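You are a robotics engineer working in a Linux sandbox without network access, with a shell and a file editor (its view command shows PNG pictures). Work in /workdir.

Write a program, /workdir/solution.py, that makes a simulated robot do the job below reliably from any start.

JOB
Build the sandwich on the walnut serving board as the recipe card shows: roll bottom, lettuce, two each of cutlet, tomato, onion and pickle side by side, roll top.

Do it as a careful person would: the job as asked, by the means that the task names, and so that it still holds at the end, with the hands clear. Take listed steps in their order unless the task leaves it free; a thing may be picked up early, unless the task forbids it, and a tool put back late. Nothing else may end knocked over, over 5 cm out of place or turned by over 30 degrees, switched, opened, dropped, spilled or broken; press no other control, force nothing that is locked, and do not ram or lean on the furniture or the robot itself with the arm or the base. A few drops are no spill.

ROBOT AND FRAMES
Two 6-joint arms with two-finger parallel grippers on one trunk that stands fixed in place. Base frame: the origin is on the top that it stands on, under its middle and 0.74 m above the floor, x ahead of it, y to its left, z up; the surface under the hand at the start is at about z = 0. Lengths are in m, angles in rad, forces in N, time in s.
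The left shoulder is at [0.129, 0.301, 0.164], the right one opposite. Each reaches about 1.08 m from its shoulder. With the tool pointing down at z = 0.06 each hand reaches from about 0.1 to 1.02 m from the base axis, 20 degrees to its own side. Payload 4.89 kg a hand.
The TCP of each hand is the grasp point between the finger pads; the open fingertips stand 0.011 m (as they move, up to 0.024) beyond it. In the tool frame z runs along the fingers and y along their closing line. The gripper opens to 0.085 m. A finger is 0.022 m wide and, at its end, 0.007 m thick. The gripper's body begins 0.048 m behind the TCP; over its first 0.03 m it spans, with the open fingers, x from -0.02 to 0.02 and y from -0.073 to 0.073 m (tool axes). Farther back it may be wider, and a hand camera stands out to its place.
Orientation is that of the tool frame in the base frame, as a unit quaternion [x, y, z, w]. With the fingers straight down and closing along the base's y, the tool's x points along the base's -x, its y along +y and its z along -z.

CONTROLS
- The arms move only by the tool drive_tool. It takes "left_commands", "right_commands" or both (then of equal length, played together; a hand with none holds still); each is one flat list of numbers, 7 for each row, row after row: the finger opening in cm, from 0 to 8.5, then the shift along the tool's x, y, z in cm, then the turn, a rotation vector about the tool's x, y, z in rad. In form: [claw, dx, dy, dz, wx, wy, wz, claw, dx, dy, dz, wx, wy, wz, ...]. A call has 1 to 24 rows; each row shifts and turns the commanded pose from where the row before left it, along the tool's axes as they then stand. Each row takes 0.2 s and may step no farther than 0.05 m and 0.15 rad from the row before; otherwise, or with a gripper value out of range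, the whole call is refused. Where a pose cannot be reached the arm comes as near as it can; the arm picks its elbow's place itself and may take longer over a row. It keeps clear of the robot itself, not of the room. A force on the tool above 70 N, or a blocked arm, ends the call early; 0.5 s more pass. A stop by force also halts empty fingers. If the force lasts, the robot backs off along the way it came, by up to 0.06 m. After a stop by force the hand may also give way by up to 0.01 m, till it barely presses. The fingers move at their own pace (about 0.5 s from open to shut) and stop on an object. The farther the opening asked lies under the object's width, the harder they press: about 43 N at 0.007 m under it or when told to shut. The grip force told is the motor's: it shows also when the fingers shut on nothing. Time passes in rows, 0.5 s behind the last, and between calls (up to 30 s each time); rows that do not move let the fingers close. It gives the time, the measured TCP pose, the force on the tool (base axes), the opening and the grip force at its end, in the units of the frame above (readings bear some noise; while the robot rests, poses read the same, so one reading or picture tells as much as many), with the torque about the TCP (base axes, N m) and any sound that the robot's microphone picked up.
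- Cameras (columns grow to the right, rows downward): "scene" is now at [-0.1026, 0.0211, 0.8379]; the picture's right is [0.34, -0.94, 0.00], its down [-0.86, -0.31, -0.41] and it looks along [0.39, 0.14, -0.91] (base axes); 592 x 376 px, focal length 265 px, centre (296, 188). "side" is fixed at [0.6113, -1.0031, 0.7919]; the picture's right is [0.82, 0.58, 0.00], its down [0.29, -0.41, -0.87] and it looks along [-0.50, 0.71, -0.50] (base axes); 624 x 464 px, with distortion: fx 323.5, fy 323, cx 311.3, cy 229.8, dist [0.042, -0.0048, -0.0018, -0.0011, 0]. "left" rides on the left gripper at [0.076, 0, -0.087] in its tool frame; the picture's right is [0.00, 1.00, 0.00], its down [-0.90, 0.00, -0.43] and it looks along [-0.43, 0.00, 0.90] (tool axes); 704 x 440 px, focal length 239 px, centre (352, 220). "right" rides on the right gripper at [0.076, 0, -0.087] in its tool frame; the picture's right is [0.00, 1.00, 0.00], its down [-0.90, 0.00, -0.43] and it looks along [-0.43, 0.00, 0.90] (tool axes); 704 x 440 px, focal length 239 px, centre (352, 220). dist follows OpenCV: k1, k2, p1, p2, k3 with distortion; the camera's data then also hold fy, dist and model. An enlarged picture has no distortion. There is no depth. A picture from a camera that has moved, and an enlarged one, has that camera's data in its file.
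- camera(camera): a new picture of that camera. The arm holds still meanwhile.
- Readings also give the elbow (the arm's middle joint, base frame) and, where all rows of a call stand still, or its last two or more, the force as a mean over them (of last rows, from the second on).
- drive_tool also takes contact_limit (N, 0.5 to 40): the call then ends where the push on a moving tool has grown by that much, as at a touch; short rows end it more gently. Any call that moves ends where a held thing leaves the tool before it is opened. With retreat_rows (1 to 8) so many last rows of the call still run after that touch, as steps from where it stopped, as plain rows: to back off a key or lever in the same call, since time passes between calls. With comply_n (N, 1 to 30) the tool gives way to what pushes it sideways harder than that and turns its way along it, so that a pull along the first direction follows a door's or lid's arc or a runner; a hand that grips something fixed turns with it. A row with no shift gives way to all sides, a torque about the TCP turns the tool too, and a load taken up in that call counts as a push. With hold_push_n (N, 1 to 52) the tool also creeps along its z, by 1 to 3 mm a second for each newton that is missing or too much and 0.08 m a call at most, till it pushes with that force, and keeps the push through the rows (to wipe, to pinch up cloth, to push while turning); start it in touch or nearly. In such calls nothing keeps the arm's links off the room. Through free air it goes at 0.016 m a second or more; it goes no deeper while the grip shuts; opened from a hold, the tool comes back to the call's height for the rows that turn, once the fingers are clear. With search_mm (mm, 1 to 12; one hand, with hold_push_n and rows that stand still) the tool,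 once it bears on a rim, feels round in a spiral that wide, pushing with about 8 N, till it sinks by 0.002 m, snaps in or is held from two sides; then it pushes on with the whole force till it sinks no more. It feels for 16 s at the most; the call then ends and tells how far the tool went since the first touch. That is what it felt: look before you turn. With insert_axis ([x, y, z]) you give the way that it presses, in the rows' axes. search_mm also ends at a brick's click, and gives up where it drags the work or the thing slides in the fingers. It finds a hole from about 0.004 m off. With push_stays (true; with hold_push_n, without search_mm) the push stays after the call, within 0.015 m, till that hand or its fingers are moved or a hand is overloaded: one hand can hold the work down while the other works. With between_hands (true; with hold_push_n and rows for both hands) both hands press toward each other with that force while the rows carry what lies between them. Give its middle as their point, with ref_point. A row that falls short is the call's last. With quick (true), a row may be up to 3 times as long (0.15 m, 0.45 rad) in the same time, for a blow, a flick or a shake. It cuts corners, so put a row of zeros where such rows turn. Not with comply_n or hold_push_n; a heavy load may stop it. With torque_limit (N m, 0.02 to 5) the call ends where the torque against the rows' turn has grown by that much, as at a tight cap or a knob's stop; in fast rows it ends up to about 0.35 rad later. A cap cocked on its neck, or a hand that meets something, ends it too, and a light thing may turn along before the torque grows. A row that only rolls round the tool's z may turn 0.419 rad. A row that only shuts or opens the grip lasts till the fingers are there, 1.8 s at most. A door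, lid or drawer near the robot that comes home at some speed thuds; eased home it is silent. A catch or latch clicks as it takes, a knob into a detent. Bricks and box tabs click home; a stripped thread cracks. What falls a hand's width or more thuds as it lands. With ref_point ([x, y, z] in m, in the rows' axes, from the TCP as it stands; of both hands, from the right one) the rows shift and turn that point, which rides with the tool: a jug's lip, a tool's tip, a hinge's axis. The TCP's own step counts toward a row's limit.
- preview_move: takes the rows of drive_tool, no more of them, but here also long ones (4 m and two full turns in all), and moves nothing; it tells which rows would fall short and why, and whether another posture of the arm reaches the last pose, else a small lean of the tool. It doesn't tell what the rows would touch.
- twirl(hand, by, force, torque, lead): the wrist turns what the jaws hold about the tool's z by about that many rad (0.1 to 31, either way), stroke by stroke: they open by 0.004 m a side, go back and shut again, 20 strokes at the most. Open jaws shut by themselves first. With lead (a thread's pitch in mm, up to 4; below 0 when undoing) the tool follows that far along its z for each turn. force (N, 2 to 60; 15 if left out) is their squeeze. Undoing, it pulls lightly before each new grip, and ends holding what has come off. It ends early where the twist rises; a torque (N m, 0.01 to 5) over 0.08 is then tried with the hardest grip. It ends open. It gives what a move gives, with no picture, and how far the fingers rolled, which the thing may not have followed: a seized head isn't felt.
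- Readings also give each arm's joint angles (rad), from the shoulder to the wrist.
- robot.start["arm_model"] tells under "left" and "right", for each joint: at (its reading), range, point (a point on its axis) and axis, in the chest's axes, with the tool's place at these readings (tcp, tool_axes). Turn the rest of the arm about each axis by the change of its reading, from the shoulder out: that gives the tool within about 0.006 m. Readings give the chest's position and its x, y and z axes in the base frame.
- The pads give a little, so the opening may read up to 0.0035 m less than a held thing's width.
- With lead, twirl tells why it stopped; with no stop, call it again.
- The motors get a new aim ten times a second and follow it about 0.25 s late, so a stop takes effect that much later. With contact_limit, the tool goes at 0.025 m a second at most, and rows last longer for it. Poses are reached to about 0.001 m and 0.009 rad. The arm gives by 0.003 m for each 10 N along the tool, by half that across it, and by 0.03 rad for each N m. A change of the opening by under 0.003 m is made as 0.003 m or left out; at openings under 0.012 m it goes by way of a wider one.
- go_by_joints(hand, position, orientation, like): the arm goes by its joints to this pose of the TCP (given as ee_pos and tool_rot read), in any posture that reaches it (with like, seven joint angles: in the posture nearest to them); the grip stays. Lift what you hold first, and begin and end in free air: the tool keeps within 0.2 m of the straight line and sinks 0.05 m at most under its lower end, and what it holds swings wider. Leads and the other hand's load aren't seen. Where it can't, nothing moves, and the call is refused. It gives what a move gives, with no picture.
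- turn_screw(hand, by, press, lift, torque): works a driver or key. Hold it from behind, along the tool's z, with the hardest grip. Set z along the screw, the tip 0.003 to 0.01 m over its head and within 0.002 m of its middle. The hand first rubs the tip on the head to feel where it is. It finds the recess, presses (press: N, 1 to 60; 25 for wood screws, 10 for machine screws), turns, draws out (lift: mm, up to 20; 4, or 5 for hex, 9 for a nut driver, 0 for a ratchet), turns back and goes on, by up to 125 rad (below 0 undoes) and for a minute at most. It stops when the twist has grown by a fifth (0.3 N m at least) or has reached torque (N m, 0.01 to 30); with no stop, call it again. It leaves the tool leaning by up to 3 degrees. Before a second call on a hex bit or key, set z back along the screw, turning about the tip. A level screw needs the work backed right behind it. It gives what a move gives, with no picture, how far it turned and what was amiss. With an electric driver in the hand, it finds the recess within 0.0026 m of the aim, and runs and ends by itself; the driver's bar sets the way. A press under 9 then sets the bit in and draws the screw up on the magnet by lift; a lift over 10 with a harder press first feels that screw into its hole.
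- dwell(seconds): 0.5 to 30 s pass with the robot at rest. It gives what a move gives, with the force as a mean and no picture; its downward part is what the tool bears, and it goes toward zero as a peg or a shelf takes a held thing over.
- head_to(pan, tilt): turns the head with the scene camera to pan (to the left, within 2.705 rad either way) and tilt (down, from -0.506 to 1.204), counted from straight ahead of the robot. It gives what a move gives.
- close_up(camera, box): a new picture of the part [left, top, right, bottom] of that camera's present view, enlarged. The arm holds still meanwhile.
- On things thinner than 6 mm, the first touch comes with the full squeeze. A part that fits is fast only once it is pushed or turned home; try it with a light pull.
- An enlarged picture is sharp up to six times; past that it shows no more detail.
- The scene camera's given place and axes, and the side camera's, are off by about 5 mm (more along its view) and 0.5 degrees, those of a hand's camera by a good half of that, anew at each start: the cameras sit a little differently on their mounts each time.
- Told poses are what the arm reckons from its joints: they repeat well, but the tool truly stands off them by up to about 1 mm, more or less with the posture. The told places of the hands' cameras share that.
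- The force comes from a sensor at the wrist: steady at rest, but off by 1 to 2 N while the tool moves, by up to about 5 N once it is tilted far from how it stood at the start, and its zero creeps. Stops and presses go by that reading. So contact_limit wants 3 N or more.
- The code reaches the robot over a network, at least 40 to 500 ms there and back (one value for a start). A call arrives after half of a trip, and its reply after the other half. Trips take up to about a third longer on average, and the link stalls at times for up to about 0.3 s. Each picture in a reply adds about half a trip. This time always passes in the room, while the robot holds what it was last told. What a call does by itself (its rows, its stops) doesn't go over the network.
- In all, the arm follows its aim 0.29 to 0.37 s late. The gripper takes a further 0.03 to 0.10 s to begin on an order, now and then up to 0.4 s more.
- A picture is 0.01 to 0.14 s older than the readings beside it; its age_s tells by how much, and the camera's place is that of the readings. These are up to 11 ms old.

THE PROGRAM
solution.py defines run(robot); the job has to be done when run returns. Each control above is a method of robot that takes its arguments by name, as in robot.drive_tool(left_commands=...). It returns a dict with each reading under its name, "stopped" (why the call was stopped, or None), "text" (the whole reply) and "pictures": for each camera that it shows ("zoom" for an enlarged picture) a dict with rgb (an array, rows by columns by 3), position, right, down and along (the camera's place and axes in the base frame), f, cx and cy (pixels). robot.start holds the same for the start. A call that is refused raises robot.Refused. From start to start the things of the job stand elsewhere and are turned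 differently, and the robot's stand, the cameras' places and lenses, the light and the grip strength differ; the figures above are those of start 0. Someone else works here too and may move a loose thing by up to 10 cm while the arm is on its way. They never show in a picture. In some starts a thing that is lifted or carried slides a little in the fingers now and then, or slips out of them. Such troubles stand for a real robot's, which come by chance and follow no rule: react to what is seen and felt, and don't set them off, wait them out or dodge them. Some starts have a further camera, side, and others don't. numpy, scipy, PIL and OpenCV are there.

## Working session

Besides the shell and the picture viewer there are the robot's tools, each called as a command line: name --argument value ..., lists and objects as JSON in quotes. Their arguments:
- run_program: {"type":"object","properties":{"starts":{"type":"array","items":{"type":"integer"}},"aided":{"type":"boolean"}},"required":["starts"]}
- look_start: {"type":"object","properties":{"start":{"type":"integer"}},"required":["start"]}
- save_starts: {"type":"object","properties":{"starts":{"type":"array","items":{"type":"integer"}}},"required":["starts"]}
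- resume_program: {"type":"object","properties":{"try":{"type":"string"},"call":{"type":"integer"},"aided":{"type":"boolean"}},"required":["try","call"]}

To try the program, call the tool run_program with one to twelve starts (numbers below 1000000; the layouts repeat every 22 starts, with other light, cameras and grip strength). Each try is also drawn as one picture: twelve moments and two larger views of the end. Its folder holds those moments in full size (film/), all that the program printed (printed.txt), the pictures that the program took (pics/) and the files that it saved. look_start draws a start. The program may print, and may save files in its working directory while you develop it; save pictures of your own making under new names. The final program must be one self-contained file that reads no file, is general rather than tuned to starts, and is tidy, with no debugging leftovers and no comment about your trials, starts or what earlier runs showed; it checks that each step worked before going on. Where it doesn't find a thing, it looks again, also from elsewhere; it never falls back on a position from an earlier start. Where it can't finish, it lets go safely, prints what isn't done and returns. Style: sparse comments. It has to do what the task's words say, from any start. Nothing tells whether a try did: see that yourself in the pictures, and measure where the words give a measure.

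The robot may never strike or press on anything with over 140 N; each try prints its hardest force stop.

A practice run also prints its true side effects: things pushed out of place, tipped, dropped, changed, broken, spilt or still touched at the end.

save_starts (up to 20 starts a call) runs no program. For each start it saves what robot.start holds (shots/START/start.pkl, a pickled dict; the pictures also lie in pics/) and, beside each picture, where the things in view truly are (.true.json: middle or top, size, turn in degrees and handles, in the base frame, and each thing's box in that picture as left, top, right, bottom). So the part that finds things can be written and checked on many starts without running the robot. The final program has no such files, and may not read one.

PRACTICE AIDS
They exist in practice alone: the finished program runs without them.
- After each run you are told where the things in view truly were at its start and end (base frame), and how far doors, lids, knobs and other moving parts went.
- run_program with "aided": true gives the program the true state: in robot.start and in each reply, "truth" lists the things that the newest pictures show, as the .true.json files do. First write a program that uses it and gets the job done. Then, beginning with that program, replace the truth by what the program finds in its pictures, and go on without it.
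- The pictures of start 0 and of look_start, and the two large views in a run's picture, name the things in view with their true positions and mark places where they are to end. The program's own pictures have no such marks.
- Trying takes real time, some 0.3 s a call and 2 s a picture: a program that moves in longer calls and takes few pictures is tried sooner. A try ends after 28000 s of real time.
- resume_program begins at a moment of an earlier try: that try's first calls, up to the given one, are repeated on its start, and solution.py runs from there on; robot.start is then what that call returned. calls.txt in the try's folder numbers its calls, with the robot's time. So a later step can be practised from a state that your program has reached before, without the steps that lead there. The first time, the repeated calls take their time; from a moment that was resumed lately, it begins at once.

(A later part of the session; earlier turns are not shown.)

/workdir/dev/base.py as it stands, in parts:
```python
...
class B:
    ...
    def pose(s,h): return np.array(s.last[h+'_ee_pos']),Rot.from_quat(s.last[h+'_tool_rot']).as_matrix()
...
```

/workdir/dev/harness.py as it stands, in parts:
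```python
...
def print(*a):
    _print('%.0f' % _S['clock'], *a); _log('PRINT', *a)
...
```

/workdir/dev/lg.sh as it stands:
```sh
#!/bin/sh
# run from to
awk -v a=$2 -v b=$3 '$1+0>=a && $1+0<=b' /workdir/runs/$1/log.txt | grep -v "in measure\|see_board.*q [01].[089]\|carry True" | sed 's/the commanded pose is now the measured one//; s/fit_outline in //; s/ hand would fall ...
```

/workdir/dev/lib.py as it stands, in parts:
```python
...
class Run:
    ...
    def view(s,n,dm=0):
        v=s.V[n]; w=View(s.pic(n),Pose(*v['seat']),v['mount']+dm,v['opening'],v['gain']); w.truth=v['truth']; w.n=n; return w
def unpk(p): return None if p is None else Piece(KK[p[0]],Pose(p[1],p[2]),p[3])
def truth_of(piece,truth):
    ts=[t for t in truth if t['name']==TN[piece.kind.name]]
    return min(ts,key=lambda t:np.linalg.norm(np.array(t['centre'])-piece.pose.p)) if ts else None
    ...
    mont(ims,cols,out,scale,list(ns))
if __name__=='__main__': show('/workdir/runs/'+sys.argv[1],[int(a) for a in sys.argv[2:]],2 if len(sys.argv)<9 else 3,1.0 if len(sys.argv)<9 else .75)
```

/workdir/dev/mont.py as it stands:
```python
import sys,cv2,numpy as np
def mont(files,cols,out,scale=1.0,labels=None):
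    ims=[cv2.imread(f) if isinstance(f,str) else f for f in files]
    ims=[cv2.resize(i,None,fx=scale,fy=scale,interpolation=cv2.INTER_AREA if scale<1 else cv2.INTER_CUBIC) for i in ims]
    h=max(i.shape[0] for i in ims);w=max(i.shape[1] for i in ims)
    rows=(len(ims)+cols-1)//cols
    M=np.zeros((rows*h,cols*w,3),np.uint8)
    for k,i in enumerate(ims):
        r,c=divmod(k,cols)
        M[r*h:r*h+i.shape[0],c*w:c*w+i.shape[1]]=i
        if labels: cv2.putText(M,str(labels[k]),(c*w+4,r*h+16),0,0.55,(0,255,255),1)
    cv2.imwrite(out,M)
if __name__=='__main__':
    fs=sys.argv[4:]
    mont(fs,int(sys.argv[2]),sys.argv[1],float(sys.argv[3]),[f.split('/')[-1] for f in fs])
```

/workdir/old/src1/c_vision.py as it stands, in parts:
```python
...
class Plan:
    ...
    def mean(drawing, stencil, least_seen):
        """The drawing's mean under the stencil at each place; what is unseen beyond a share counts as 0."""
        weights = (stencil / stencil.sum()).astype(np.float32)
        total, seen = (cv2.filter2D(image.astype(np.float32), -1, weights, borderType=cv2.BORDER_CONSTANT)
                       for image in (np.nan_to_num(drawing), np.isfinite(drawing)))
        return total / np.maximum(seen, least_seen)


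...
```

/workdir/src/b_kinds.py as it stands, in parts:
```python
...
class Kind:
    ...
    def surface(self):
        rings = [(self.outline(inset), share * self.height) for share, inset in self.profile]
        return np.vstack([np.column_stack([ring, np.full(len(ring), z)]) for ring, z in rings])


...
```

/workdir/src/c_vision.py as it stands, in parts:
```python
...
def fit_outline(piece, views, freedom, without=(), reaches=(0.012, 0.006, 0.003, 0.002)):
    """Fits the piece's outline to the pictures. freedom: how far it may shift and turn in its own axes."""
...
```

run_program --starts '[3,6,7,8,9,10,17,19]' --aided true

```text
start 3: the program ran to its end; ended at 928 s after 638 calls; force stops 0; side effects: none; picture: runs/031_start3/film.png
truly, at the start (base frame, m): roll bottom middle [0.432, 0.463, 0.01], turned 178.0 degrees; lettuce leaf middle [0.513, -0.223, 0.019], its own corners [[0.464, -0.18, 0.017], [0.51, -0.286, 0.018], [0.56, -0.265, 0.018], [0.516, -0.158, 0.017]], 100% lying open; fried cutlet middle [0.21, 0.204, 0.02], turned -48.0 degrees; fried cutlet middle [0.436, 0.17, 0.008], turned -44.0 degrees; tomato slice middle [0.337, -0.407, 0.005], turned 53.0 degrees; tomato slice middle [0.253, -0.138, 0.011], turned 175.0 degrees; red onion slice middle [0.18, 0.029, 0.005], turned -83.0 degrees; red onion slice middle [0.19, -0.422, 0.005], turned -143.0 degrees; pickle chip middle [0.148, -0.213, 0.005], turned -178.0 degrees; pickle chip middle [0.176, -0.062, 0.005], turned 94.0 degrees; roll top middle [0.22, 0.353, 0.013], turned 7.0 degrees; walnut serving board middle [0.344, 0.04, 0.008], turned -84.0 degrees; recipe card middle [0.644, 0.122, 0.133], turned -95.0 degrees; small draining rack middle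 [0.311, 0.242, 0.007], turned -84.0 degrees; white prep mat middle [0.29, -0.221, 0.003], turned -91.0 degrees
truly, at the end (base frame, m): roll bottom middle [0.346, 0.039, 0.026], turned 95.0 degrees; lettuce leaf middle [0.345, 0.037, 0.037], its own corners [[0.309, 0.092, 0.038], [0.325, -0.023, 0.037], [0.38, -0.016, 0.038], [0.365, 0.099, 0.037]], 100% lying open; fried cutlet middle [0.348, -0.005, 0.045], turned -175.0 degrees; fried cutlet middle [0.34, 0.084, 0.045], turned 9.0 degrees; tomato slice middle [0.339, 0.085, 0.058], turned 170.0 degrees; tomato slice middle [0.349, -0.003, 0.058], turned -129.0 degrees; red onion slice middle [0.339, 0.087, 0.067], turned -16.0 degrees; red onion slice middle [0.349, -0.004, 0.067], turned -93.0 degrees; pickle chip middle [0.349, -0.003, 0.076], turned -150.0 degrees; pickle chip middle [0.34, 0.085, 0.076], turned -172.0 degrees; roll top middle [0.446, 0.024, 0.012]; walnut serving board middle [0.344, 0.04, 0.008], turned -84.0 degrees
218 Trying again: TEST drop of the cutlet.
232 Trying again: neither arm reaches the cutlet.
358 Trying again: TEST drop of the tomato slice.
476 Trying again: TEST drop of the onion slice.
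568 Trying again: the onion slice slipped from the fingers.
691 Trying again: TEST drop of the pickle chip.
788 TEST board belief moved 0.04 roll top
924 Stopped: no loose roll top was found.
928 Not done: roll top.

start 6: the program ran to its end; ended at 635 s after 446 calls; force stops 0; side effects: none; picture: runs/031_start6/film.png
truly, at the start (base frame, m): roll bottom middle [0.307, 0.42, 0.01], turned 31.0 degrees; lettuce leaf middle [0.508, -0.226, 0.019], its own corners [[0.477, -0.168, 0.017], [0.483, -0.284, 0.018], [0.538, -0.281, 0.018], [0.533, -0.165, 0.017]], 100% lying open; fried cutlet middle [0.154, 0.162, 0.021], turned -103.0 degrees; fried cutlet middle [0.321, 0.1, 0.016], turned 49.0 degrees; tomato slice middle [0.204, -0.274, 0.009], turned -166.0 degrees; tomato slice middle [0.311, -0.271, 0.011], turned 35.0 degrees; red onion slice middle [0.066, -0.245, 0.005], turned 77.0 degrees; pickle chip middle [0.331, -0.492, 0.005], turned -63.0 degrees; pickle chip middle [0.276, -0.412, 0.011], turned 151.0 degrees; roll top middle [0.422, 0.232, 0.013], turned 26.0 degrees; walnut serving board middle [0.278, -0.098, 0.008], turned 8.0 degrees; recipe card middle [0.651, -0.144, 0.133], turned -89.0 degrees; white prep mat middle [0.3, -0.318, 0.003], turned -90.0 degrees; small draining rack middle [0.209, 0.155, 0.007], turned -97.0 degrees
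truly, at the end (base frame, m): roll bottom middle [0.277, -0.098, 0.026], turned 8.0 degrees; lettuce leaf middle [0.278, -0.097, 0.037], its own corners [[0.334, -0.063, 0.038], [0.218, -0.075, 0.037], [0.224, -0.129, 0.037], [0.339, -0.12, 0.037]], 100% lying open; fried cutlet middle [0.231, -0.105, 0.046], turned -80.0 degrees; fried cutlet middle [0.322, -0.093, 0.045], turned 99.0 degrees; tomato slice middle [0.233, -0.105, 0.058], turned -172.0 degrees; tomato slice middle [0.32, -0.094, 0.058], turned 114.0 degrees; red onion slice middle [0.232, -0.106, 0.067], turned -5.0 degrees; roll top middle [0.283, -0.096, 0.091]; walnut serving board middle [0.278, -0.098, 0.008], turned 8.0 degrees; fork cup middle [0.17, 1.025, 0.043], turned -90.0 degrees
61 Trying again: the roll bottom slipped from the fingers.
268 Trying again: TEST drop of the tomato slice.
460 Trying again: TEST drop of the pickle chip.
573 TEST board belief moved 0.019 roll top
635 The sandwich is built.

start 7: the program ran to its end; ended at 679 s after 483 calls; force stops 0; side effects: none; picture: runs/031_start7/film.png
truly, at the start (base frame, m): roll bottom middle [0.186, 0.626, 0.01], turned 95.0 degrees; lettuce leaf middle [0.425, -0.076, 0.019], its own corners [[0.384, -0.026, 0.017], [0.412, -0.138, 0.018], [0.465, -0.126, 0.018], [0.44, -0.013, 0.017]], 100% lying open; fried cutlet middle [0.268, 0.335, 0.021], turned -124.0 degrees; fried cutlet middle [0.391, 0.331, 0.021], turned 162.0 degrees; tomato slice middle [0.166, -0.049, 0.008], turned -34.0 degrees; tomato slice middle [0.471, 0.069, 0.005], turned -67.0 degrees; red onion slice middle [0.175, -0.322, 0.005], turned 89.0 degrees; red onion slice middle [0.212, 0.091, 0.005], turned 58.0 degrees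; pickle chip middle [0.317, -0.19, 0.011], turned -168.0 degrees; pickle chip middle [0.071, -0.096, 0.005], turned -42.0 degrees; roll top middle [0.325, 0.463, 0.013], turned 0.0 degrees; walnut serving board middle [0.35, 0.15, 0.008], turned -90.0 degrees; upturned relish dish middle [0.425, -0.076, 0.01], turned -77.0 degrees; small draining rack middle [0.322, 0.361, 0.007], turned -94.0 degrees; recipe card middle [0.655, 0.113, 0.133], turned -87.0 degrees; white prep mat middle [0.256, -0.129, 0.003], turned -99.0 degrees
truly, at the end (base frame, m): roll bottom middle [0.35, 0.146, 0.026], turned 89.0 degrees; lettuce leaf middle [0.349, 0.145, 0.037], its own corners [[0.319, 0.204, 0.038], [0.322, 0.088, 0.037], [0.377, 0.089, 0.038], [0.376, 0.205, 0.037]], 100% lying open; fried cutlet middle [0.348, 0.193, 0.045], turned -178.0 degrees; fried cutlet middle [0.35, 0.103, 0.045], turned -179.0 degrees; tomato slice middle [0.35, 0.101, 0.058], turned -100.0 degrees; tomato slice middle [0.348, 0.193, 0.058], turned -133.0 degrees; red onion slice middle [0.347, 0.194, 0.067], turned 124.0 degrees; red onion slice middle [0.346, 0.104, 0.067], turned 81.0 degrees; pickle chip middle [0.347, 0.103, 0.076], turned -123.0 degrees; pickle chip middle [0.347, 0.192, 0.076], turned -2.0 degrees; roll top middle [0.347, 0.149, 0.091]; walnut serving board middle [0.35, 0.15, 0.008], turned -90.0 degrees; pepperoni pizza slice middle [0.11, -0.965, 0.01], turned -4.0 degrees; basil pizza slice middle [0.26, -0.965, 0.01], turned 4.0 degrees
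138 TEST board belief moved 0.027 cutlet
140 Trying again: TEST drop of the cutlet.
175 Trying again: the board is no longer where it was.
439 Trying again: TEST drop of the onion slice.
578 Trying again: TEST drop of the pickle chip.
678 The sandwich is built.

start 8: the program ran to its end; ended at 534 s after 349 calls; force stops 0; side effects: none; picture: runs/031_start8/film.png
truly, at the start (base frame, m): roll bottom middle [0.305, 0.554, 0.01], turned 112.0 degrees; lettuce leaf middle [0.46, -0.114, 0.019], its own corners [[0.436, -0.054, 0.017], [0.429, -0.169, 0.018], [0.483, -0.173, 0.018], [0.492, -0.057, 0.017]], 100% lying open; fried cutlet middle [0.285, 0.255, 0.021], turned -96.0 degrees; fried cutlet middle [0.395, 0.255, 0.021], turned -87.0 degrees; tomato slice middle [0.202, -0.154, 0.011], turned -119.0 degrees; tomato slice middle [0.462, 0.128, 0.005], turned 98.0 degrees; red onion slice middle [0.299, -0.415, 0.005], turned 50.0 degrees; red onion slice middle [0.408, -0.372, 0.005], turned -123.0 degrees; pickle chip middle [0.206, -0.059, 0.005], turned -48.0 degrees; pickle chip middle [0.306, -0.19, 0.011], turned 36.0 degrees; roll top middle [0.383, 0.385, 0.013], turned -178.0 degrees; walnut serving board middle [0.334, 0.07, 0.008], turned -91.0 degrees; recipe card middle [0.647, 0.117, 0.133], turned -95.0 degrees; small draining rack middle [0.34, 0.255, 0.007], turned -90.0 degrees
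truly, at the end (base frame, m): roll bottom middle [0.334, 0.072, 0.026], turned 89.0 degrees; lettuce leaf middle [0.509, -0.124, 0.017], its own corners [[0.486, -0.064, 0.024], [0.48, -0.179, 0.021], [0.531, -0.181, 0.005], [0.534, -0.068, 0.002]], 100% lying open; fried cutlet middle [0.285, 0.255, 0.021], turned -96.0 degrees; fried cutlet middle [0.395, 0.255, 0.021], turned -87.0 degrees; tomato slice middle [0.202, -0.154, 0.011], turned -119.0 degrees; tomato slice middle [0.462, 0.128, 0.005], turned 98.0 degrees; red onion slice middle [0.299, -0.415, 0.005], turned 50.0 degrees; red onion slice middle [0.408, -0.372, 0.005], turned -123.0 degrees; pickle chip middle [0.206, -0.059, 0.005], turned -48.0 degrees; pickle chip middle [0.306, -0.19, 0.011], turned 36.0 degrees; roll top middle [0.383, 0.385, 0.013], turned -178.0 degrees; walnut serving board middle [0.334, 0.07, 0.008], turned -91.0 degrees
112 TEST board belief moved 0.051 lettuce leaf
116 Trying again: the board is no longer where it was.
178 Trying again: the lettuce leaf slipped from the fingers.
211 Trying again: the lettuce leaf slipped from the fingers.
244 Trying again: the lettuce leaf slipped from the fingers.
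278 Trying again: the lettuce leaf slipped from the fingers.
312 Trying again: the lettuce leaf slipped from the fingers.
347 Trying again: the lettuce leaf slipped from the fingers.
372 Trying again: the lettuce leaf is no longer where it was.
410 Trying again: the lettuce leaf slipped from the fingers.
446 Trying again: the lettuce leaf slipped from the fingers.
481 Trying again: the lettuce leaf slipped from the fingers.
517 Trying again: the lettuce leaf slipped from the fingers.
527 Stopped: the lettuce leaf couldn't be laid.
534 Not done: lettuce leaf, cutlet, tomato slice, onion slice, pickle chip, roll top.

start 9: the program ran to its end; ended at 797 s after 474 calls; force stops 0; side effects: none; picture: runs/031_start9/film.png
truly, at the start (base frame, m): roll bottom middle [0.23, 0.587, 0.01], turned 127.0 degrees; lettuce leaf middle [0.458, -0.252, 0.019], its own corners [[0.445, -0.188, 0.017], [0.418, -0.301, 0.018], [0.471, -0.314, 0.018], [0.5, -0.202, 0.017]], 100% lying open; fried cutlet middle [0.283, 0.246, 0.021], turned -119.0 degrees; fried cutlet middle [0.46, 0.254, 0.021], turned -8.0 degrees; tomato slice middle [0.242, -0.154, 0.011], turned -64.0 degrees; tomato slice middle [0.468, 0.05, 0.005], turned -54.0 degrees; red onion slice middle [0.337, -0.262, 0.011], turned -130.0 degrees; red onion slice middle [0.146, -0.122, 0.005], turned 177.0 degrees; pickle chip middle [0.144, 0.107, 0.005], turned 6.0 degrees; pickle chip middle [0.242, -0.26, 0.011], turned 77.0 degrees; roll top middle [0.43, 0.399, 0.013], turned 6.0 degrees; walnut serving board middle [0.35, 0.05, 0.008], turned -90.0 degrees; recipe card middle [0.628, 0.0, 0.133], turned -89.0 degrees; small draining rack middle [0.364, 0.264, 0.007], turned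 -89.0 degrees; white prep mat middle [0.303, -0.262, 0.003], turned -91.0 degrees
truly, at the end (base frame, m): roll bottom middle [0.349, 0.046, 0.026], turned 90.0 degrees; lettuce leaf middle [0.346, 0.049, 0.037], its own corners [[0.316, 0.107, 0.038], [0.321, -0.009, 0.037], [0.375, -0.007, 0.037], [0.373, 0.109, 0.037]], 100% lying open; fried cutlet middle [0.349, 0.091, 0.045], turned -178.0 degrees; fried cutlet middle [0.349, 0.003, 0.045], turned 2.0 degrees; tomato slice middle [0.348, 0.001, 0.058], turned -45.0 degrees; tomato slice middle [0.348, 0.091, 0.058], turned -99.0 degrees; red onion slice middle [0.349, 0.091, 0.067], turned -39.0 degrees; red onion slice middle [0.349, 0.001, 0.067], turned -138.0 degrees; pickle chip middle [0.349, -0.002, 0.076], turned 149.0 degrees; roll top middle [0.349, 0.045, 0.091]; walnut serving board middle [0.35, 0.05, 0.008], turned -90.0 degrees
199 Trying again: TEST drop of the cutlet.
399 Trying again: TEST drop of the tomato slice.
476 Trying again: the onion slice is no longer where it was.
662 Trying again: the pickle chip slipped from the fingers.
797 The sandwich is built.

start 10: the program ran to its end; ended at 825 s after 576 calls; force stops 0; side effects: none; picture: runs/031_start10/film.png
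truly, at the start (base frame, m): roll bottom middle [0.361, 0.528, 0.01], turned 35.0 degrees; lettuce leaf middle [0.46, -0.179, 0.019], its own corners [[0.432, -0.12, 0.017], [0.432, -0.236, 0.018], [0.487, -0.236, 0.018], [0.489, -0.12, 0.017]], 100% lying open; fried cutlet middle [0.252, 0.201, 0.021], turned 150.0 degrees; fried cutlet middle [0.409, 0.255, 0.021], turned 99.0 degrees; tomato slice middle [0.156, 0.076, 0.005], turned -133.0 degrees; tomato slice middle [0.156, -0.024, 0.005], turned -59.0 degrees; red onion slice middle [0.237, -0.284, 0.011], turned -87.0 degrees; red onion slice middle [0.31, -0.185, 0.011], turned 36.0 degrees; pickle chip middle [0.059, -0.093, 0.005], turned 84.0 degrees; pickle chip middle [0.117, -0.236, 0.005], turned 44.0 degrees; roll top middle [0.312, 0.356, 0.013], turned -5.0 degrees; walnut serving board middle [0.334, 0.05, 0.008], turned -86.0 degrees; recipe card middle [0.63, 0.004, 0.133], turned -81.0 degrees; white prep mat middle [0.276, -0.219, 0.003], turned -89.0 degrees
truly, at the end (base frame, m): roll bottom middle [0.334, 0.049, 0.026], turned 93.0 degrees; lettuce leaf middle [0.333, 0.049, 0.037], its own corners [[0.298, 0.105, 0.038], [0.311, -0.011, 0.037], [0.366, -0.005, 0.038], [0.355, 0.11, 0.037]], 100% lying open; fried cutlet middle [0.33, 0.095, 0.045], turned -177.0 degrees; fried cutlet middle [0.336, 0.005, 0.045], turned 4.0 degrees; tomato slice middle [0.33, 0.095, 0.058], turned -166.0 degrees; tomato slice middle [0.336, 0.004, 0.058], turned -135.0 degrees; red onion slice middle [0.329, 0.094, 0.067], turned 6.0 degrees; red onion slice middle [0.335, 0.004, 0.067], turned 89.0 degrees; pickle chip middle [0.333, 0.074, 0.076], turned 163.0 degrees; pickle chip middle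 [0.336, 0.003, 0.076], turned 69.0 degrees; roll top middle [0.332, 0.041, 0.091]; walnut serving board middle [0.334, 0.05, 0.008], turned -86.0 degrees
58 TEST board belief moved 0.011 roll bottom
223 Trying again: TEST drop of the cutlet.
278 Trying again: a finger met something beside the cutlet.
324 Trying again: a finger met something beside the cutlet.
423 Trying again: TEST drop of the tomato slice.
530 Trying again: TEST drop of the onion slice.
595 Trying again: the onion slice is no longer where it was.
702 Trying again: TEST drop of the pickle chip.
824 The sandwich is built.

start 17: the program ran to its end; ended at 666 s after 499 calls; force stops 0; side effects: none; picture: runs/031_start17/film.png
truly, at the start (base frame, m): roll bottom middle [0.366, 0.605, 0.01], turned 123.0 degrees; lettuce leaf middle [0.447, -0.106, 0.019], its own corners [[0.448, -0.041, 0.017], [0.397, -0.145, 0.018], [0.446, -0.169, 0.018], [0.499, -0.066, 0.017]], 100% lying open; fried cutlet middle [0.175, 0.264, 0.008], turned 155.0 degrees; fried cutlet middle [0.42, 0.317, 0.021], turned 153.0 degrees; tomato slice middle [0.279, -0.187, 0.011], turned 129.0 degrees; tomato slice middle [0.333, -0.053, 0.011], turned -40.0 degrees; red onion slice middle [0.105, 0.091, 0.005], turned -118.0 degrees; red onion slice middle [0.372, -0.316, 0.005], turned 4.0 degrees; pickle chip middle [0.153, -0.109, 0.005], turned -89.0 degrees; pickle chip middle [0.374, -0.217, 0.011], turned -177.0 degrees; roll top middle [0.337, 0.446, 0.013], turned -180.0 degrees; walnut serving board middle [0.341, 0.117, 0.008], turned 153.0 degrees; recipe card middle [0.631, 0.258, 0.133], turned -100.0 degrees; small draining rack middle [0.356, 0.351, 0.007], turned -94.0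 degrees; white prep mat middle [0.29, -0.125, 0.003], turned -90.0 degrees
truly, at the end (base frame, m): roll bottom middle [0.344, 0.116, 0.026], turned -27.0 degrees; lettuce leaf middle [0.344, 0.116, 0.037], its own corners [[0.278, 0.114, 0.038], [0.385, 0.068, 0.037], [0.407, 0.118, 0.038], [0.301, 0.165, 0.037]], 100% lying open; fried cutlet middle [0.305, 0.135, 0.045], turned 63.0 degrees; fried cutlet middle [0.385, 0.094, 0.045], turned 65.0 degrees; roll top middle [0.346, 0.116, 0.091]; walnut serving board middle [0.341, 0.117, 0.008], turned 153.0 degrees; pepperoni pizza slice middle [0.11, -0.965, 0.01], turned -4.0 degrees; basil pizza slice middle [0.26, -0.965, 0.01], turned 4.0 degrees
130 Trying again: the cutlet is no longer where it was.
313 Trying again: TEST drop of the tomato slice.
426 Trying again: TEST drop of the onion slice.
503 Trying again: TEST drop of the pickle chip.
666 The sandwich is built.

start 19: the program ran to its end; ended at 809 s after 468 calls; force stops 0; side effects: none; picture: runs/031_start19/film.png
truly, at the start (base frame, m): roll bottom middle [0.173, 0.681, 0.01], turned -126.0 degrees; lettuce leaf middle [0.402, -0.11, 0.019], its own corners [[0.383, -0.047, 0.017], [0.367, -0.162, 0.018], [0.421, -0.17, 0.018], [0.439, -0.056, 0.017]], 100% lying open; fried cutlet middle [0.211, 0.353, 0.021], turned 5.0 degrees; fried cutlet middle [0.369, 0.437, 0.021], turned 91.0 degrees; tomato slice middle [0.024, 0.096, 0.005], turned 117.0 degrees; tomato slice middle [0.253, 0.015, 0.011], turned -76.0 degrees; red onion slice middle [0.171, -0.141, 0.011], turned 107.0 degrees; red onion slice middle [0.196, -0.26, 0.005], turned -174.0 degrees; pickle chip middle [0.348, -0.263, 0.005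], turned 121.0 degrees; pickle chip middle [0.262, -0.126, 0.011], turned 40.0 degrees; roll top middle [0.219, 0.514, 0.013], turned -1.0 degrees; walnut serving board middle [0.265, 0.199, 0.008], turned 105.0 degrees; recipe card middle [0.537, 0.291, 0.133], turned -88.0 degrees; white prep mat middle [0.24, -0.075, 0.003], turned -90.0 degrees; small draining rack middle [0.29, 0.405, 0.007], turned -90.0 degrees
truly, at the end (base frame, m): roll bottom middle [0.265, 0.198, 0.026], turned -75.0 degrees; lettuce leaf middle [0.268, 0.196, 0.037], its own corners [[0.223, 0.244, 0.038], [0.258, 0.133, 0.037], [0.31, 0.15, 0.038], [0.278, 0.261, 0.037]], 100% lying open; fried cutlet middle [0.277, 0.155, 0.045], turned 16.0 degrees; fried cutlet middle [0.254, 0.24, 0.045], turned 16.0 degrees; tomato slice middle [0.276, 0.156, 0.058], turned -151.0 degrees; red onion slice middle [0.278, 0.154, 0.067], turned -113.0 degrees; pickle chip middle [0.253, 0.242, 0.076], turned -132.0 degrees; pickle chip middle [0.277, 0.155, 0.076], turned 33.0 degrees; roll top middle [0.266, 0.199, 0.091]; walnut serving board middle [0.265, 0.199, 0.008], turned 105.0 degrees; basil pizza slice middle [0.21, -0.915, 0.01], turned 4.0 degrees; pepperoni pizza slice middle [0.06, -0.915, 0.01], turned -4.0 degrees
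164 TEST board belief moved 0.053 cutlet
169 Trying again: the board is no longer where it was.
335 Trying again: the tomato slice slipped from the fingers.
647 Trying again: TEST drop of the pickle chip.
809 The sandwich is built.
```

```bash
cd /workdir; F='set_opening 0.0[4-9][0-9][0-9] -> [0-9.]* force 0.[0-3]'; dev/lg.sh 031_start10 660 830 175 | grep -v "$F"; echo; dev/lg.sh 031_start6 40 90 175
```

```text
 663.8    holds_with 0.25 True last 2.0
 663.8    check_load [144] pickle chip [337.   3.  95.] yaw 26 tilt 0.4 q 1.00 | err [-0.1 -1.  -0. ] true tilt 0
 668.8    feel_down touch None off [-0.1 -0.1 -0.4]
 671.8 check_layer call 462 pickle chip 
 676.3    check_layer [145, 146] pickle chip [335.   3.  75.] yaw 94 tilt 2.1 q 1.00 | err [-1.3 -1.3 -0.6] true tilt 0
 676.3    check_layer [145, 146] pickle chip [326.  70.  74.] yaw 94 tilt 5.3 q 0.14 | err [-9.7 65.9 -1.5] true tilt 0
 676.3    check_layer empty [0.0445] misses [1.9]
 676.3 find call 467 pickle chip
 681.9    measure in inspect [148, 150] pickle chip [ 58. -95.   4.] yaw -0 tilt 0.0 q 1.00 | err [-0.6 -2.  -0.5] true tilt 0
 681.9 pick call 474   
 681.9   preview: right: row 4 (row 4: the arm would meet the robot's body; short by 0.005 m and 0.0 rad; another posture of the arm reaches the last pose)
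      (+2 previews)
 686.8    approach right open 0.052 cost 0.12 tool tilt 0 twist -0.11 at [ 0.0584 -0.095   0.026 ]
 686.8    pick [151] pickle chip [ 58. -94.   4.] yaw -0 tilt 0.0 q 1.00 | err [-0.9 -1.  -0.5] true tilt 0
 691.9    feel_down touch None off [ 0.2  0.4 -0.7]
 693.5   STOP call 483 stopped in row 1 (right hand): the held thing left the tool; 
 693.5    set_opening 0.0330 -> 0.0336 force 1.00 fz -0.4
 696.9    holds_with 0.7 True last 0.2
 698.5 place call 487 
 702.3 DROP pickle chip row 14 of 17 at [0.287 0.064 0.123] call 489
 702.3 PRINT Trying again: TEST drop of the pickle chip.
 702.3 let_go call 489
 705.2 check_layer call 491 pickle chip 
 709.4    check_layer [152, 153] pickle chip [335.   3.  76.] yaw 94 tilt 1.8 q 1.00 | err [-1.3 -1.3 -0.5] true tilt 0
 709.4    check_layer [152, 153] pickle chip [325.  73.  85.] yaw 93 tilt 6.2 q 0.11 | err [-10.7  69.1   9. ] true tilt 0
 709.4    check_layer empty [0.0445] misses [1.8]
 709.4 find call 496 pickle chip
 715.2    spot_near 155 pickle chip [256.  16.  76.] 0.59
 718.3    look_past_glare view 159 tilt 0.40
 718.3    measure in inspect [157, 159] pickle chip [228.  21.   4.] yaw 60 tilt 0.0 q 1.00 | err [ 0.4 -1.7 -0.5] true tilt 0
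 718.3 pick call 507   
 723.7    approach right open 0.052 cost 0.10 tool tilt 0 twist -0.39 at [0.2284 0.0213 0.026 ]
 723.7    pick [160] pickle chip [228.  23.   4.] yaw 60 tilt 0.0 q 1.00 | err [ 0.4 -0.2 -0.5] true tilt 0
 728.9    feel_down touch None off [ 0.2  0.1 -0.4]
 730.1    set_opening 0.0330 -> 0.0318 force 2.30 fz 0.4
 730.1    holds_with 0.7 True last 2.3
 731.8 place call 514 
 735.5    holds_with 0.25 True last 1.4
 735.5    check_load [161] pickle chip [329.  93.  94.] yaw 116 tilt 3.1 q 1.00 | err [ 0.5 -0.  -0. ] true tilt 0
 740.4    feel_down touch None off [ 0.1 -0.4  0.6]
 743.4 check_layer call 521 pickle chip 
 747.5    check_layer [162, 163] pickle chip [336.   2.  77.] yaw 93 tilt 13.8 q 0.98 | err [-0.4 -1.9  0.9] true tilt 0
 747.5    check_layer [162, 163] pickle chip [329.  91.  75.] yaw 94 tilt 7.2 q 1.00 | err [-0.2 -1.5 -0.6] true tilt 0
 747.5    check_layer empty [] misses [1.1, 1.3]
 747.5 find call 526 roll top
 761.3    measure in inspect [165, 167] roll top [294. 381.  13.] yaw 22 tilt 0.0 q 0.99 | err [-0.5  0.5  0. ] dyaw 0.0 true tilt 0
 761.3 pick call 536   
 767.7    approach left open 0.074 cost 3.30 tool tilt 8 twist -0.05 at [0.2954 0.3822 0.0255]
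 767.7    pick [168] roll top [293. 381.  13.] yaw 22 tilt 0.0 q 1.00 | err [-1.1  0.4  0. ] dyaw 0.5 true tilt 0
 774.5   STOP call 541 stopped in row 22 (left hand): the force on the tool changed by as much as was asked; the commanded pose now lies on the row's line, as far along as the
 774.5    feel_down touch 3.6 off [0.4 0.2 3.6]
 777.1    set_opening 0.0460 -> 0.0476 force 4.70 fz 12.9
 777.1    holds_with 1.4 True last 4.7
 780.2 place call 545 
 787.8    holds_with 0.25 True last 0.5
 787.8    check_load [169] roll top [332.  48. 122.] yaw -86 tilt 18.2 q 0.96 | err [-0.6  6.4 10.1]
 791.6    holds_with 0.25 True last 0.3
 791.6    check_load [170] roll top [332.  50. 121.] yaw -86 tilt 20.5 q 0.96 | err [-0.8  8.4  9.3]
 797.3    holds_with 0.25 True last 0.4
 797.3    check_load [171] roll top [334.  25. 118.] yaw -86 tilt 1.3 q 1.00 | err [  1.3 -15.   13.3]
 801.7    feel_down touch None off [-0.2 -0.8 -0.8]
 804.8 check_layer call 562 roll top 
 809.5    check_layer [172, 173] roll top [333.  40.  92.] yaw 95 tilt 6.0 q 0.93 | err [ 1.1 -0.6  0.8]
 809.5    check_layer empty [0.0] misses []
 809.5 find call 567 roll top
 815.2    measure in inspect [175, 177] roll top [332.  41.  91.] yaw 95 tilt 0.0 q 0.97 | err [0.1 0.4 0.2]
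 815.2 stand_back call 574
 824.5 PRINT The sandwich is built.
 824.5 real 1134 cpu 64 calls 576

  42.4    measure in inspect [8, 10] roll bottom [306. 420.  10.] yaw 31 tilt 0.0 q 1.00 | err [-0.7 -0.   0. ] dyaw -0.2 true tilt 0
  42.4 pick call 26   
  48.1    approach left open 0.074 cost 0.69 tool tilt 8 twist -0.03 at [0.3082 0.4211 0.0254]
  48.1    pick [11] roll bottom [306. 420.  10.] yaw 31 tilt 0.0 q 1.00 | err [-1.  0.  0.] dyaw -0.1 true tilt 0
  54.4    feel_down touch None off [ 0.2 -0.1 -1.3]
  55.8    set_opening 0.0470 -> 0.0480 force 2.10 fz 1.5
  55.8    holds_with 1.4 True last 2.1
  61.3    holds_with 0.25 False last 0.0
  61.3 PRINT Trying again: the roll bottom slipped from the fingers.
  61.3 let_go call 37
  62.5    set_opening 0.0570 -> 0.0568 force 0.00 fz 0.1
  64.2 check_layer call 39 roll bottom 
  70.5    check_layer [13, 14] roll bottom [278. -98.  26.] yaw 8 tilt 0.0 q 0.00 | err [ -26.2 -517.9   16. ]
  70.5    check_layer empty [0.0] misses []
  70.5 find call 44 roll bottom
  77.8    measure in inspect [18, 16] roll bottom [303. 420.  10.] yaw 32 tilt 0.0 q 1.00 | err [-1.1  0.2  0. ]
  77.8 pick call 51   
  82.5    approach left open 0.074 cost 0.60 tool tilt 8 twist -0.03 at [0.3048 0.4213 0.0254]
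  82.5    pick [19] roll bottom [303. 420.  10.] yaw 32 tilt 0.0 q 1.00 | err [-1.4  0.1  0. ]
  88.9    feel_down touch None off [ 0.8  0.6 -0.7]
  90.0    set_opening 0.0470 -> 0.0475 force 2.20 fz 1.7
  90.0    holds_with 1.4 True last 2.2
```

```bash
cd /workdir; python3 dev/lib.py 031_start10 165 168 169 170 171 172; awk '$1+0>=774 && $1+0<=802' runs/031_start10/log.txt | cut -c1-200
```

```text
 774.5   STOP call 541 stopped in row 22 (left hand): the force on the tool changed by as much as was asked; the commanded pose now lies on the row's line, as far along as the tool got
 774.5    feel_down touch 3.6 off [0.4 0.2 3.6]
 777.1    set_opening 0.0460 -> 0.0476 force 4.70 fz 12.9
 777.1    holds_with 1.4 True last 4.7
 780.2    carry True force 0.80 width 0.0465
 780.2 place call 545 
 787.8    holds_with 0.25 True last 0.5
 787.8    fit_outline in check_load [169] roll top [332.  48. 122.] yaw -86 tilt 18.2 q 0.96 | err [-0.6  6.4 10.1]
 787.8    carry True force 0.50 width 0.0465
 791.6    holds_with 0.25 True last 0.3
 791.6    fit_outline in check_load [170] roll top [332.  50. 121.] yaw -86 tilt 20.5 q 0.96 | err [-0.8  8.4  9.3]
 791.6    fit_outline in see_board [170] serving board [333.  50.   8.] yaw 94 tilt 0.0 q 1.00 | err [-0.6 -0.2  0. ] dyaw -0.3 true tilt 0
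 797.3    holds_with 0.25 True last 0.4
 797.3    fit_outline in check_load [171] roll top [334.  25. 118.] yaw -86 tilt 1.3 q 1.00 | err [  1.3 -15.   13.3]
 797.3    carry True force 0.40 width 0.0465
 801.7    feel_down touch None off [-0.2 -0.8 -0.8]
```

View /workdir/dev/m1.png

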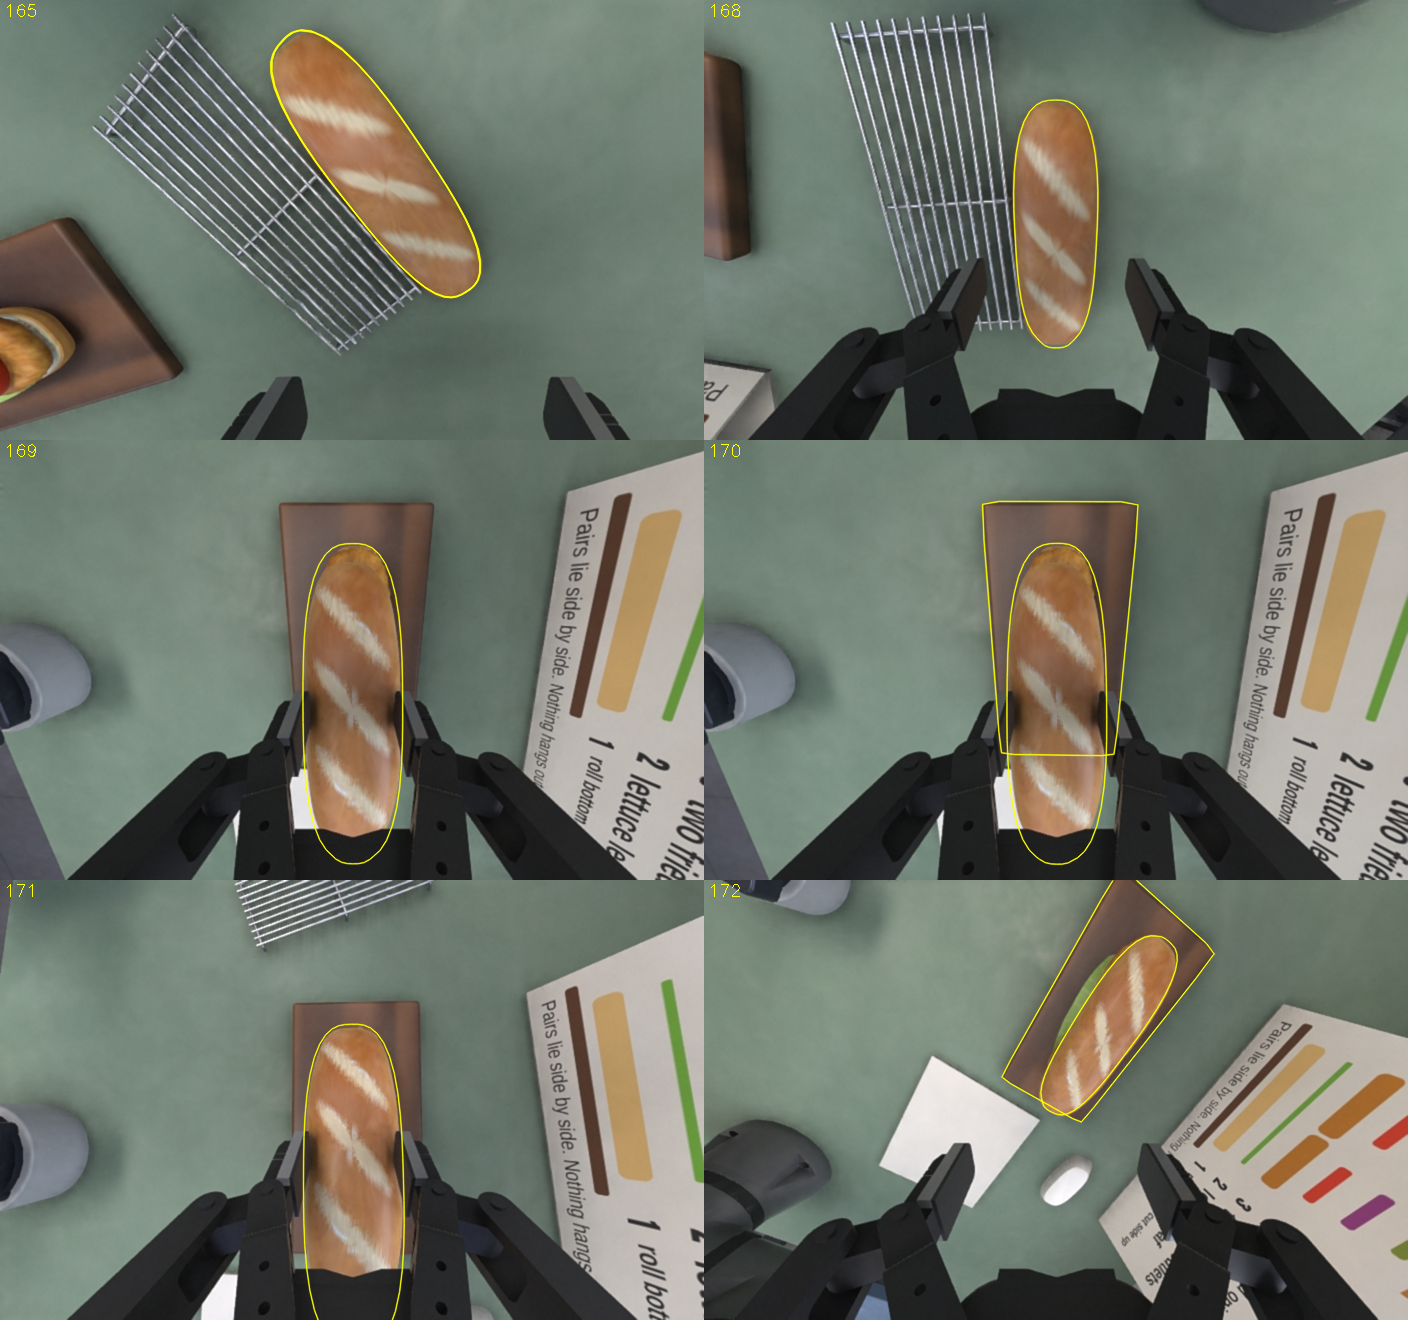

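```bash
cd /workdir; F='set_opening 0.0[4-9][0-9][0-9] -> [0-9.]* force 0.[0-3]'; dev/lg.sh 031_start10 220 375 170 | grep -v "$F\|check_layer \[\|spot_near"; echo; grep -h "in check_load.*roll" runs/0[12][0-9]*/log.txt runs/03*/log.txt | sed 's/.*check_load \[[0-9]*\] //' | awk '{print $1,$2}' | sort | uniq -c;  grep -h "in check_load.*roll top" runs/01[7-9]*/log.txt runs/0[23]*/log.txt | sed 's/.*tilt \([0-9.]*\) q \([0-9.]*\) | err \(\[[^]]*\]\).*/\1 \2 \3/' | sort -n | awk 'NR%3==0' | tr '\n' ';' 
```

```text
 220.1 place call 139 
 222.7 DROP cutlet row 8 of 16 at [0.372 0.134 0.097] call 141
 222.7 PRINT Trying again: TEST drop of the cutlet.
 222.7 let_go call 141
 226.2 check_layer call 143 cutlet 
 230.3    check_layer empty [-0.0445] misses [1.4]
 230.3 find call 148 cutlet
 236.3    measure in inspect [49, 47] cutlet [391. 194.  16.] yaw 174 tilt 27.3 q 1.00 | err [ 0.  -0.2 -1.2] dyaw -1.3 true tilt 28
 236.3 free call 155   
 242.3    approach left open 0.014 cost 1.02 tool tilt 0 twist -1.29 at [0.3873 0.151  0.043 ]
 252.2    feel_down touch None off [ 0.  -0.6 -0.4]
 260.3    set_opening 0.0240 -> 0.0241 force 0.10 fz 0.6
 262.1 find call 165 cutlet
 268.6    measure in inspect [53, 51] cutlet [397. 238.   8.] yaw -3 tilt 0.0 q 1.00 | err [-0.1  0.3  0. ] dyaw -1.4 true tilt 0
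 268.6 pick call 172   
 272.6    approach left open 0.071 cost 2.07 tool tilt 0 twist 0.08 at [0.3969 0.2383 0.023 ]
 272.6    pick [54] cutlet [397. 238.   8.] yaw -2 tilt 0.0 q 1.00 | err [-0.3  0.1  0. ] dyaw -0.4 true tilt 0
 277.9   STOP call 177 stopped in row 15 (left hand): the force on the tool changed by as much as was asked; the commanded pose now lies on the row's line, as far along a
 277.9    feel_down touch 5.9 off [ 0.4 -0.3  5.9]
 277.9 PRINT Trying again: a finger met something beside the cutlet.
 277.9 let_go call 177
 280.9 check_layer call 179 cutlet 
 285.6    check_layer empty [-0.0445] misses [1.1]
 285.6 find call 184 cutlet
 291.5    measure in inspect [58, 60] cutlet [396. 238.   8.] yaw -3 tilt 0.0 q 1.00 | err [-0.5 -0.1  0. ] dyaw -1.2 true tilt 0
 291.5 free call 191   
 296.0    approach left open 0.014 cost 1.33 tool tilt 0 twist -0.91 at [0.3965 0.2379 0.0406]
 301.6   STOP call 195 stopped in row 17 (left hand): the force on the tool changed by as much as was asked; the commanded pose now lies on the row's line, as far along a
 301.6    feel_down touch 5.3 off [ 0.4 -0.1  5.3]
 305.6   push: clock: 305.6 | left_ee_pos: [0.3777, 0.272, 0.0397] | left_tool_rot: [0.5, 0.866, 0.0, 0.0] | left_ft_force: [-1.0, -2.8, 3.9] | left_moment: [0.06, -0.22,
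 306.8    set_opening 0.0240 -> 0.0241 force 0.00 fz 3.3
 308.6 find call 198 cutlet
 312.9    measure in inspect [64, 62] cutlet [384. 266.   8.] yaw -2 tilt 0.0 q 1.00 | err [ 0.1 -0.5  0. ] dyaw -0.7 true tilt 0
 312.9 pick call 205   
 318.2    approach left open 0.071 cost 1.61 tool tilt 0 twist 0.03 at [0.3841 0.2655 0.023 ]
 318.2    pick [65] cutlet [385. 266.   8.] yaw -1 tilt 0.0 q 1.00 | err [ 0.6 -0.4  0. ] dyaw -0.1 true tilt 0
 323.6   STOP call 210 stopped in row 15 (left hand): the force on the tool changed by as much as was asked; the commanded pose now lies on the row's line, as far along a
 323.6    feel_down touch 6.4 off [0.3 0.1 6.4]
 323.6 PRINT Trying again: a finger met something beside the cutlet.
 323.6 let_go call 210
 326.6 check_layer call 212 cutlet 
 332.7    check_layer empty [-0.0445] misses [1.3]
 332.7 find call 217 cutlet
 341.1    measure in inspect [71, 69] cutlet [385. 266.   8.] yaw -2 tilt 0.0 q 1.00 | err [0.5 0.1 0. ] dyaw -1.3 true tilt 0
 341.1 free call 224   
 348.6    approach left open 0.014 cost 0.70 tool tilt 0 twist -1.51 at [0.3845 0.2661 0.0406]
 354.2   STOP call 228 stopped in row 18 (left hand): the force on the tool changed by as much as was asked; the commanded pose now lies on the row's line, as far along a
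 354.2    feel_down touch 5.5 off [ 0.5 -0.1  5.5]
 358.2   push: clock: 358.2 | left_ee_pos: [0.3843, 0.2265, 0.0399] | left_tool_rot: [0.708, 0.707, 0.0, 0.0] | left_ft_force: [-0.8, 1.3, 3.7] | left_moment: [0.05, -0.1
 359.5    set_opening 0.0240 -> 0.0241 force 0.00 fz 4.2
 361.3 find call 231 cutlet
 368.6    measure in inspect [75, 73] cutlet [383. 229.   8.] yaw -4 tilt 0.0 q 1.00 | err [-0.5  0.5  0. ] dyaw -2.5 true tilt 0
 368.6 pick call 238   
 373.6    approach left open 0.071 cost 0.18 tool tilt 0 twist 0.11 at [0.3825 0.2285 0.023 ]
 373.6    pick [76] cutlet [383. 228.   8.] yaw -3 tilt 0.0 q 1.00 | err [-0.4 -0.   0. ] dyaw -1.9 true tilt 0

     63 roll bottom
     47 roll top
0.9 0.91 [ 0.6 -1.   6.4];1.6 0.82 [0.  0.5 6.6];2.2 0.83 [-0.3 -0.5  5.8];2.7 0.89 [-0.  -1.5  5.8];3.6 0.81 [-0.7 -0.6  7.5];4.2 0.80 [-8.2  0.1  6.2];4.7 1.00 [ 3.3 -9.3  7.4];5.8 1.00 [4.7 0.7 6.6];7.2 0.98 [-0.8 -1.3  7.8];18.2 0.96 [-0.6  6.4 10.1];
```

```bash
cd /workdir; cat > dev/t9.py <<'EOF'
import sys; sys.path.insert(0,'/workdir/dev')
from lib import *
def bent(k,sag):
    b=replace(k); s=k.surface.copy(); s[:,2]-=sag*(2*s[:,0]/k.length)**2; b.__dict__['surface']=s; return b
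out={}
for d in sorted(sum([glob.glob('/workdir/runs/'+a+'_*') for a in sys.argv[1:]],[])):
    try: R=Run(d)
    except Exception as e: continue
    last=None
    for e in R.events:
        if e['who']=='check_load' and e['r'] and e['r'][0].startswith('roll') and last!='check_load':
            g=unpk(e['piece']); v=R.view(e['views'][0]); t=truth_of(g,v.truth)
            if not t: continue
            res=[g,unpk(e['r']),fit_outline(g,[v],[.005,.001,.001,.02,0,.02]),fit_outline(replace(g,kind=bent(g.kind,g.kind.sag)),[v],[.005,.001,.001,.02,0,.02]),fit_outline(replace(g,kind=bent(g.kind,g.kind.sag)),[v],[.005,.001,0,0,0,.02])]
            er=[g.pose.R.T@(p.pose.p-t['centre'])*1000 for p in res]
            out.setdefault(g.kind.name,[]).append(er)
            if max(abs(x[0]) for x in er)>4: print(d[-11:],g.kind.name,'tool %.0f'%np.degrees(v.tool.tilt),[(float(x[0].round(1)),round(float(p.score),2)) for x,p in zip(er,res)])
        if e['who']!='see_board': last=e['who']
for k,a in out.items():
    a=np.array(a); print(k,len(a)); print(' rms x',np.sqrt((a[:,:,0]**2).mean(0)).round(1),'max',np.abs(a[:,:,0]).max(0).round(1),' rms y',np.sqrt((a[:,:,1]**2).mean(0)).round(1),'max',np.abs(a[:,:,1]).max(0).round(1))
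EOF
python3 dev/t9.py 01[5-9] 02[0-5] 03[01]
```

```text
020_start19 roll top tool 24 [(-0.8, 0.97), (8.8, 1.0), (5.0, 0.92), (0.5, 1.0), (0.6, 1.0)]
020_start21 roll top tool 8 [(0.2, 0.97), (4.1, 1.0), (2.2, 0.91), (-0.4, 1.0), (-1.3, 0.93)]
020_start47 roll top tool 24 [(1.4, 0.96), (9.5, 1.0), (6.9, 0.97), (3.0, 0.98), (3.1, 0.98)]
025_start15 roll top tool 16 [(-1.8, 0.96), (4.8, 1.0), (2.0, 0.9), (-2.4, 1.0), (-2.2, 1.0)]
030_start15 roll top tool 16 [(-1.6, 0.97), (4.8, 1.0), (2.2, 0.93), (-1.7, 1.0), (-1.6, 1.0)]
031_start10 roll top tool 8 [(-5.0, 1.0), (-6.4, 0.96), (2.6, 0.59), (1.4, 0.51), (1.2, 0.56)]
031_start19 roll top tool 24 [(-0.9, 0.99), (9.8, 1.0), (6.4, 0.98), (3.0, 1.0), (3.1, 1.0)]
/031_start3 roll top tool 24 [(-0.3, 0.93), (2.4, 0.98), (-2.6, 1.0), (-5.2, 1.0), (-5.2, 1.0)]
/031_start6 roll top tool 0 [(-1.0, 0.94), (-8.2, 0.8), (-6.3, 0.64), (-0.2, 0.8), (0.1, 0.76)]
/031_start9 roll bottom tool 16 [(-0.4, 1.0), (2.2, 0.88), (-0.9, 0.94), (-4.2, 0.91), (-4.2, 0.93)]
roll bottom 41
 rms x [1.1 1.8 1.6 2.5 2.4] max [2.3 3.6 3.2 4.2 4.2]  rms y [0.8 0.6 0.7 0.6 0.6] max [1.8 1.5 1.6 1.8 1.8]
roll top 29
 rms x [1.8 4.  2.6 1.9 2. ] max [5.  9.8 6.9 5.2 5.2]  rms y [0.9 0.8 1.  0.8 0.9] max [1.6 1.8 1.9 2.  2.5]
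```

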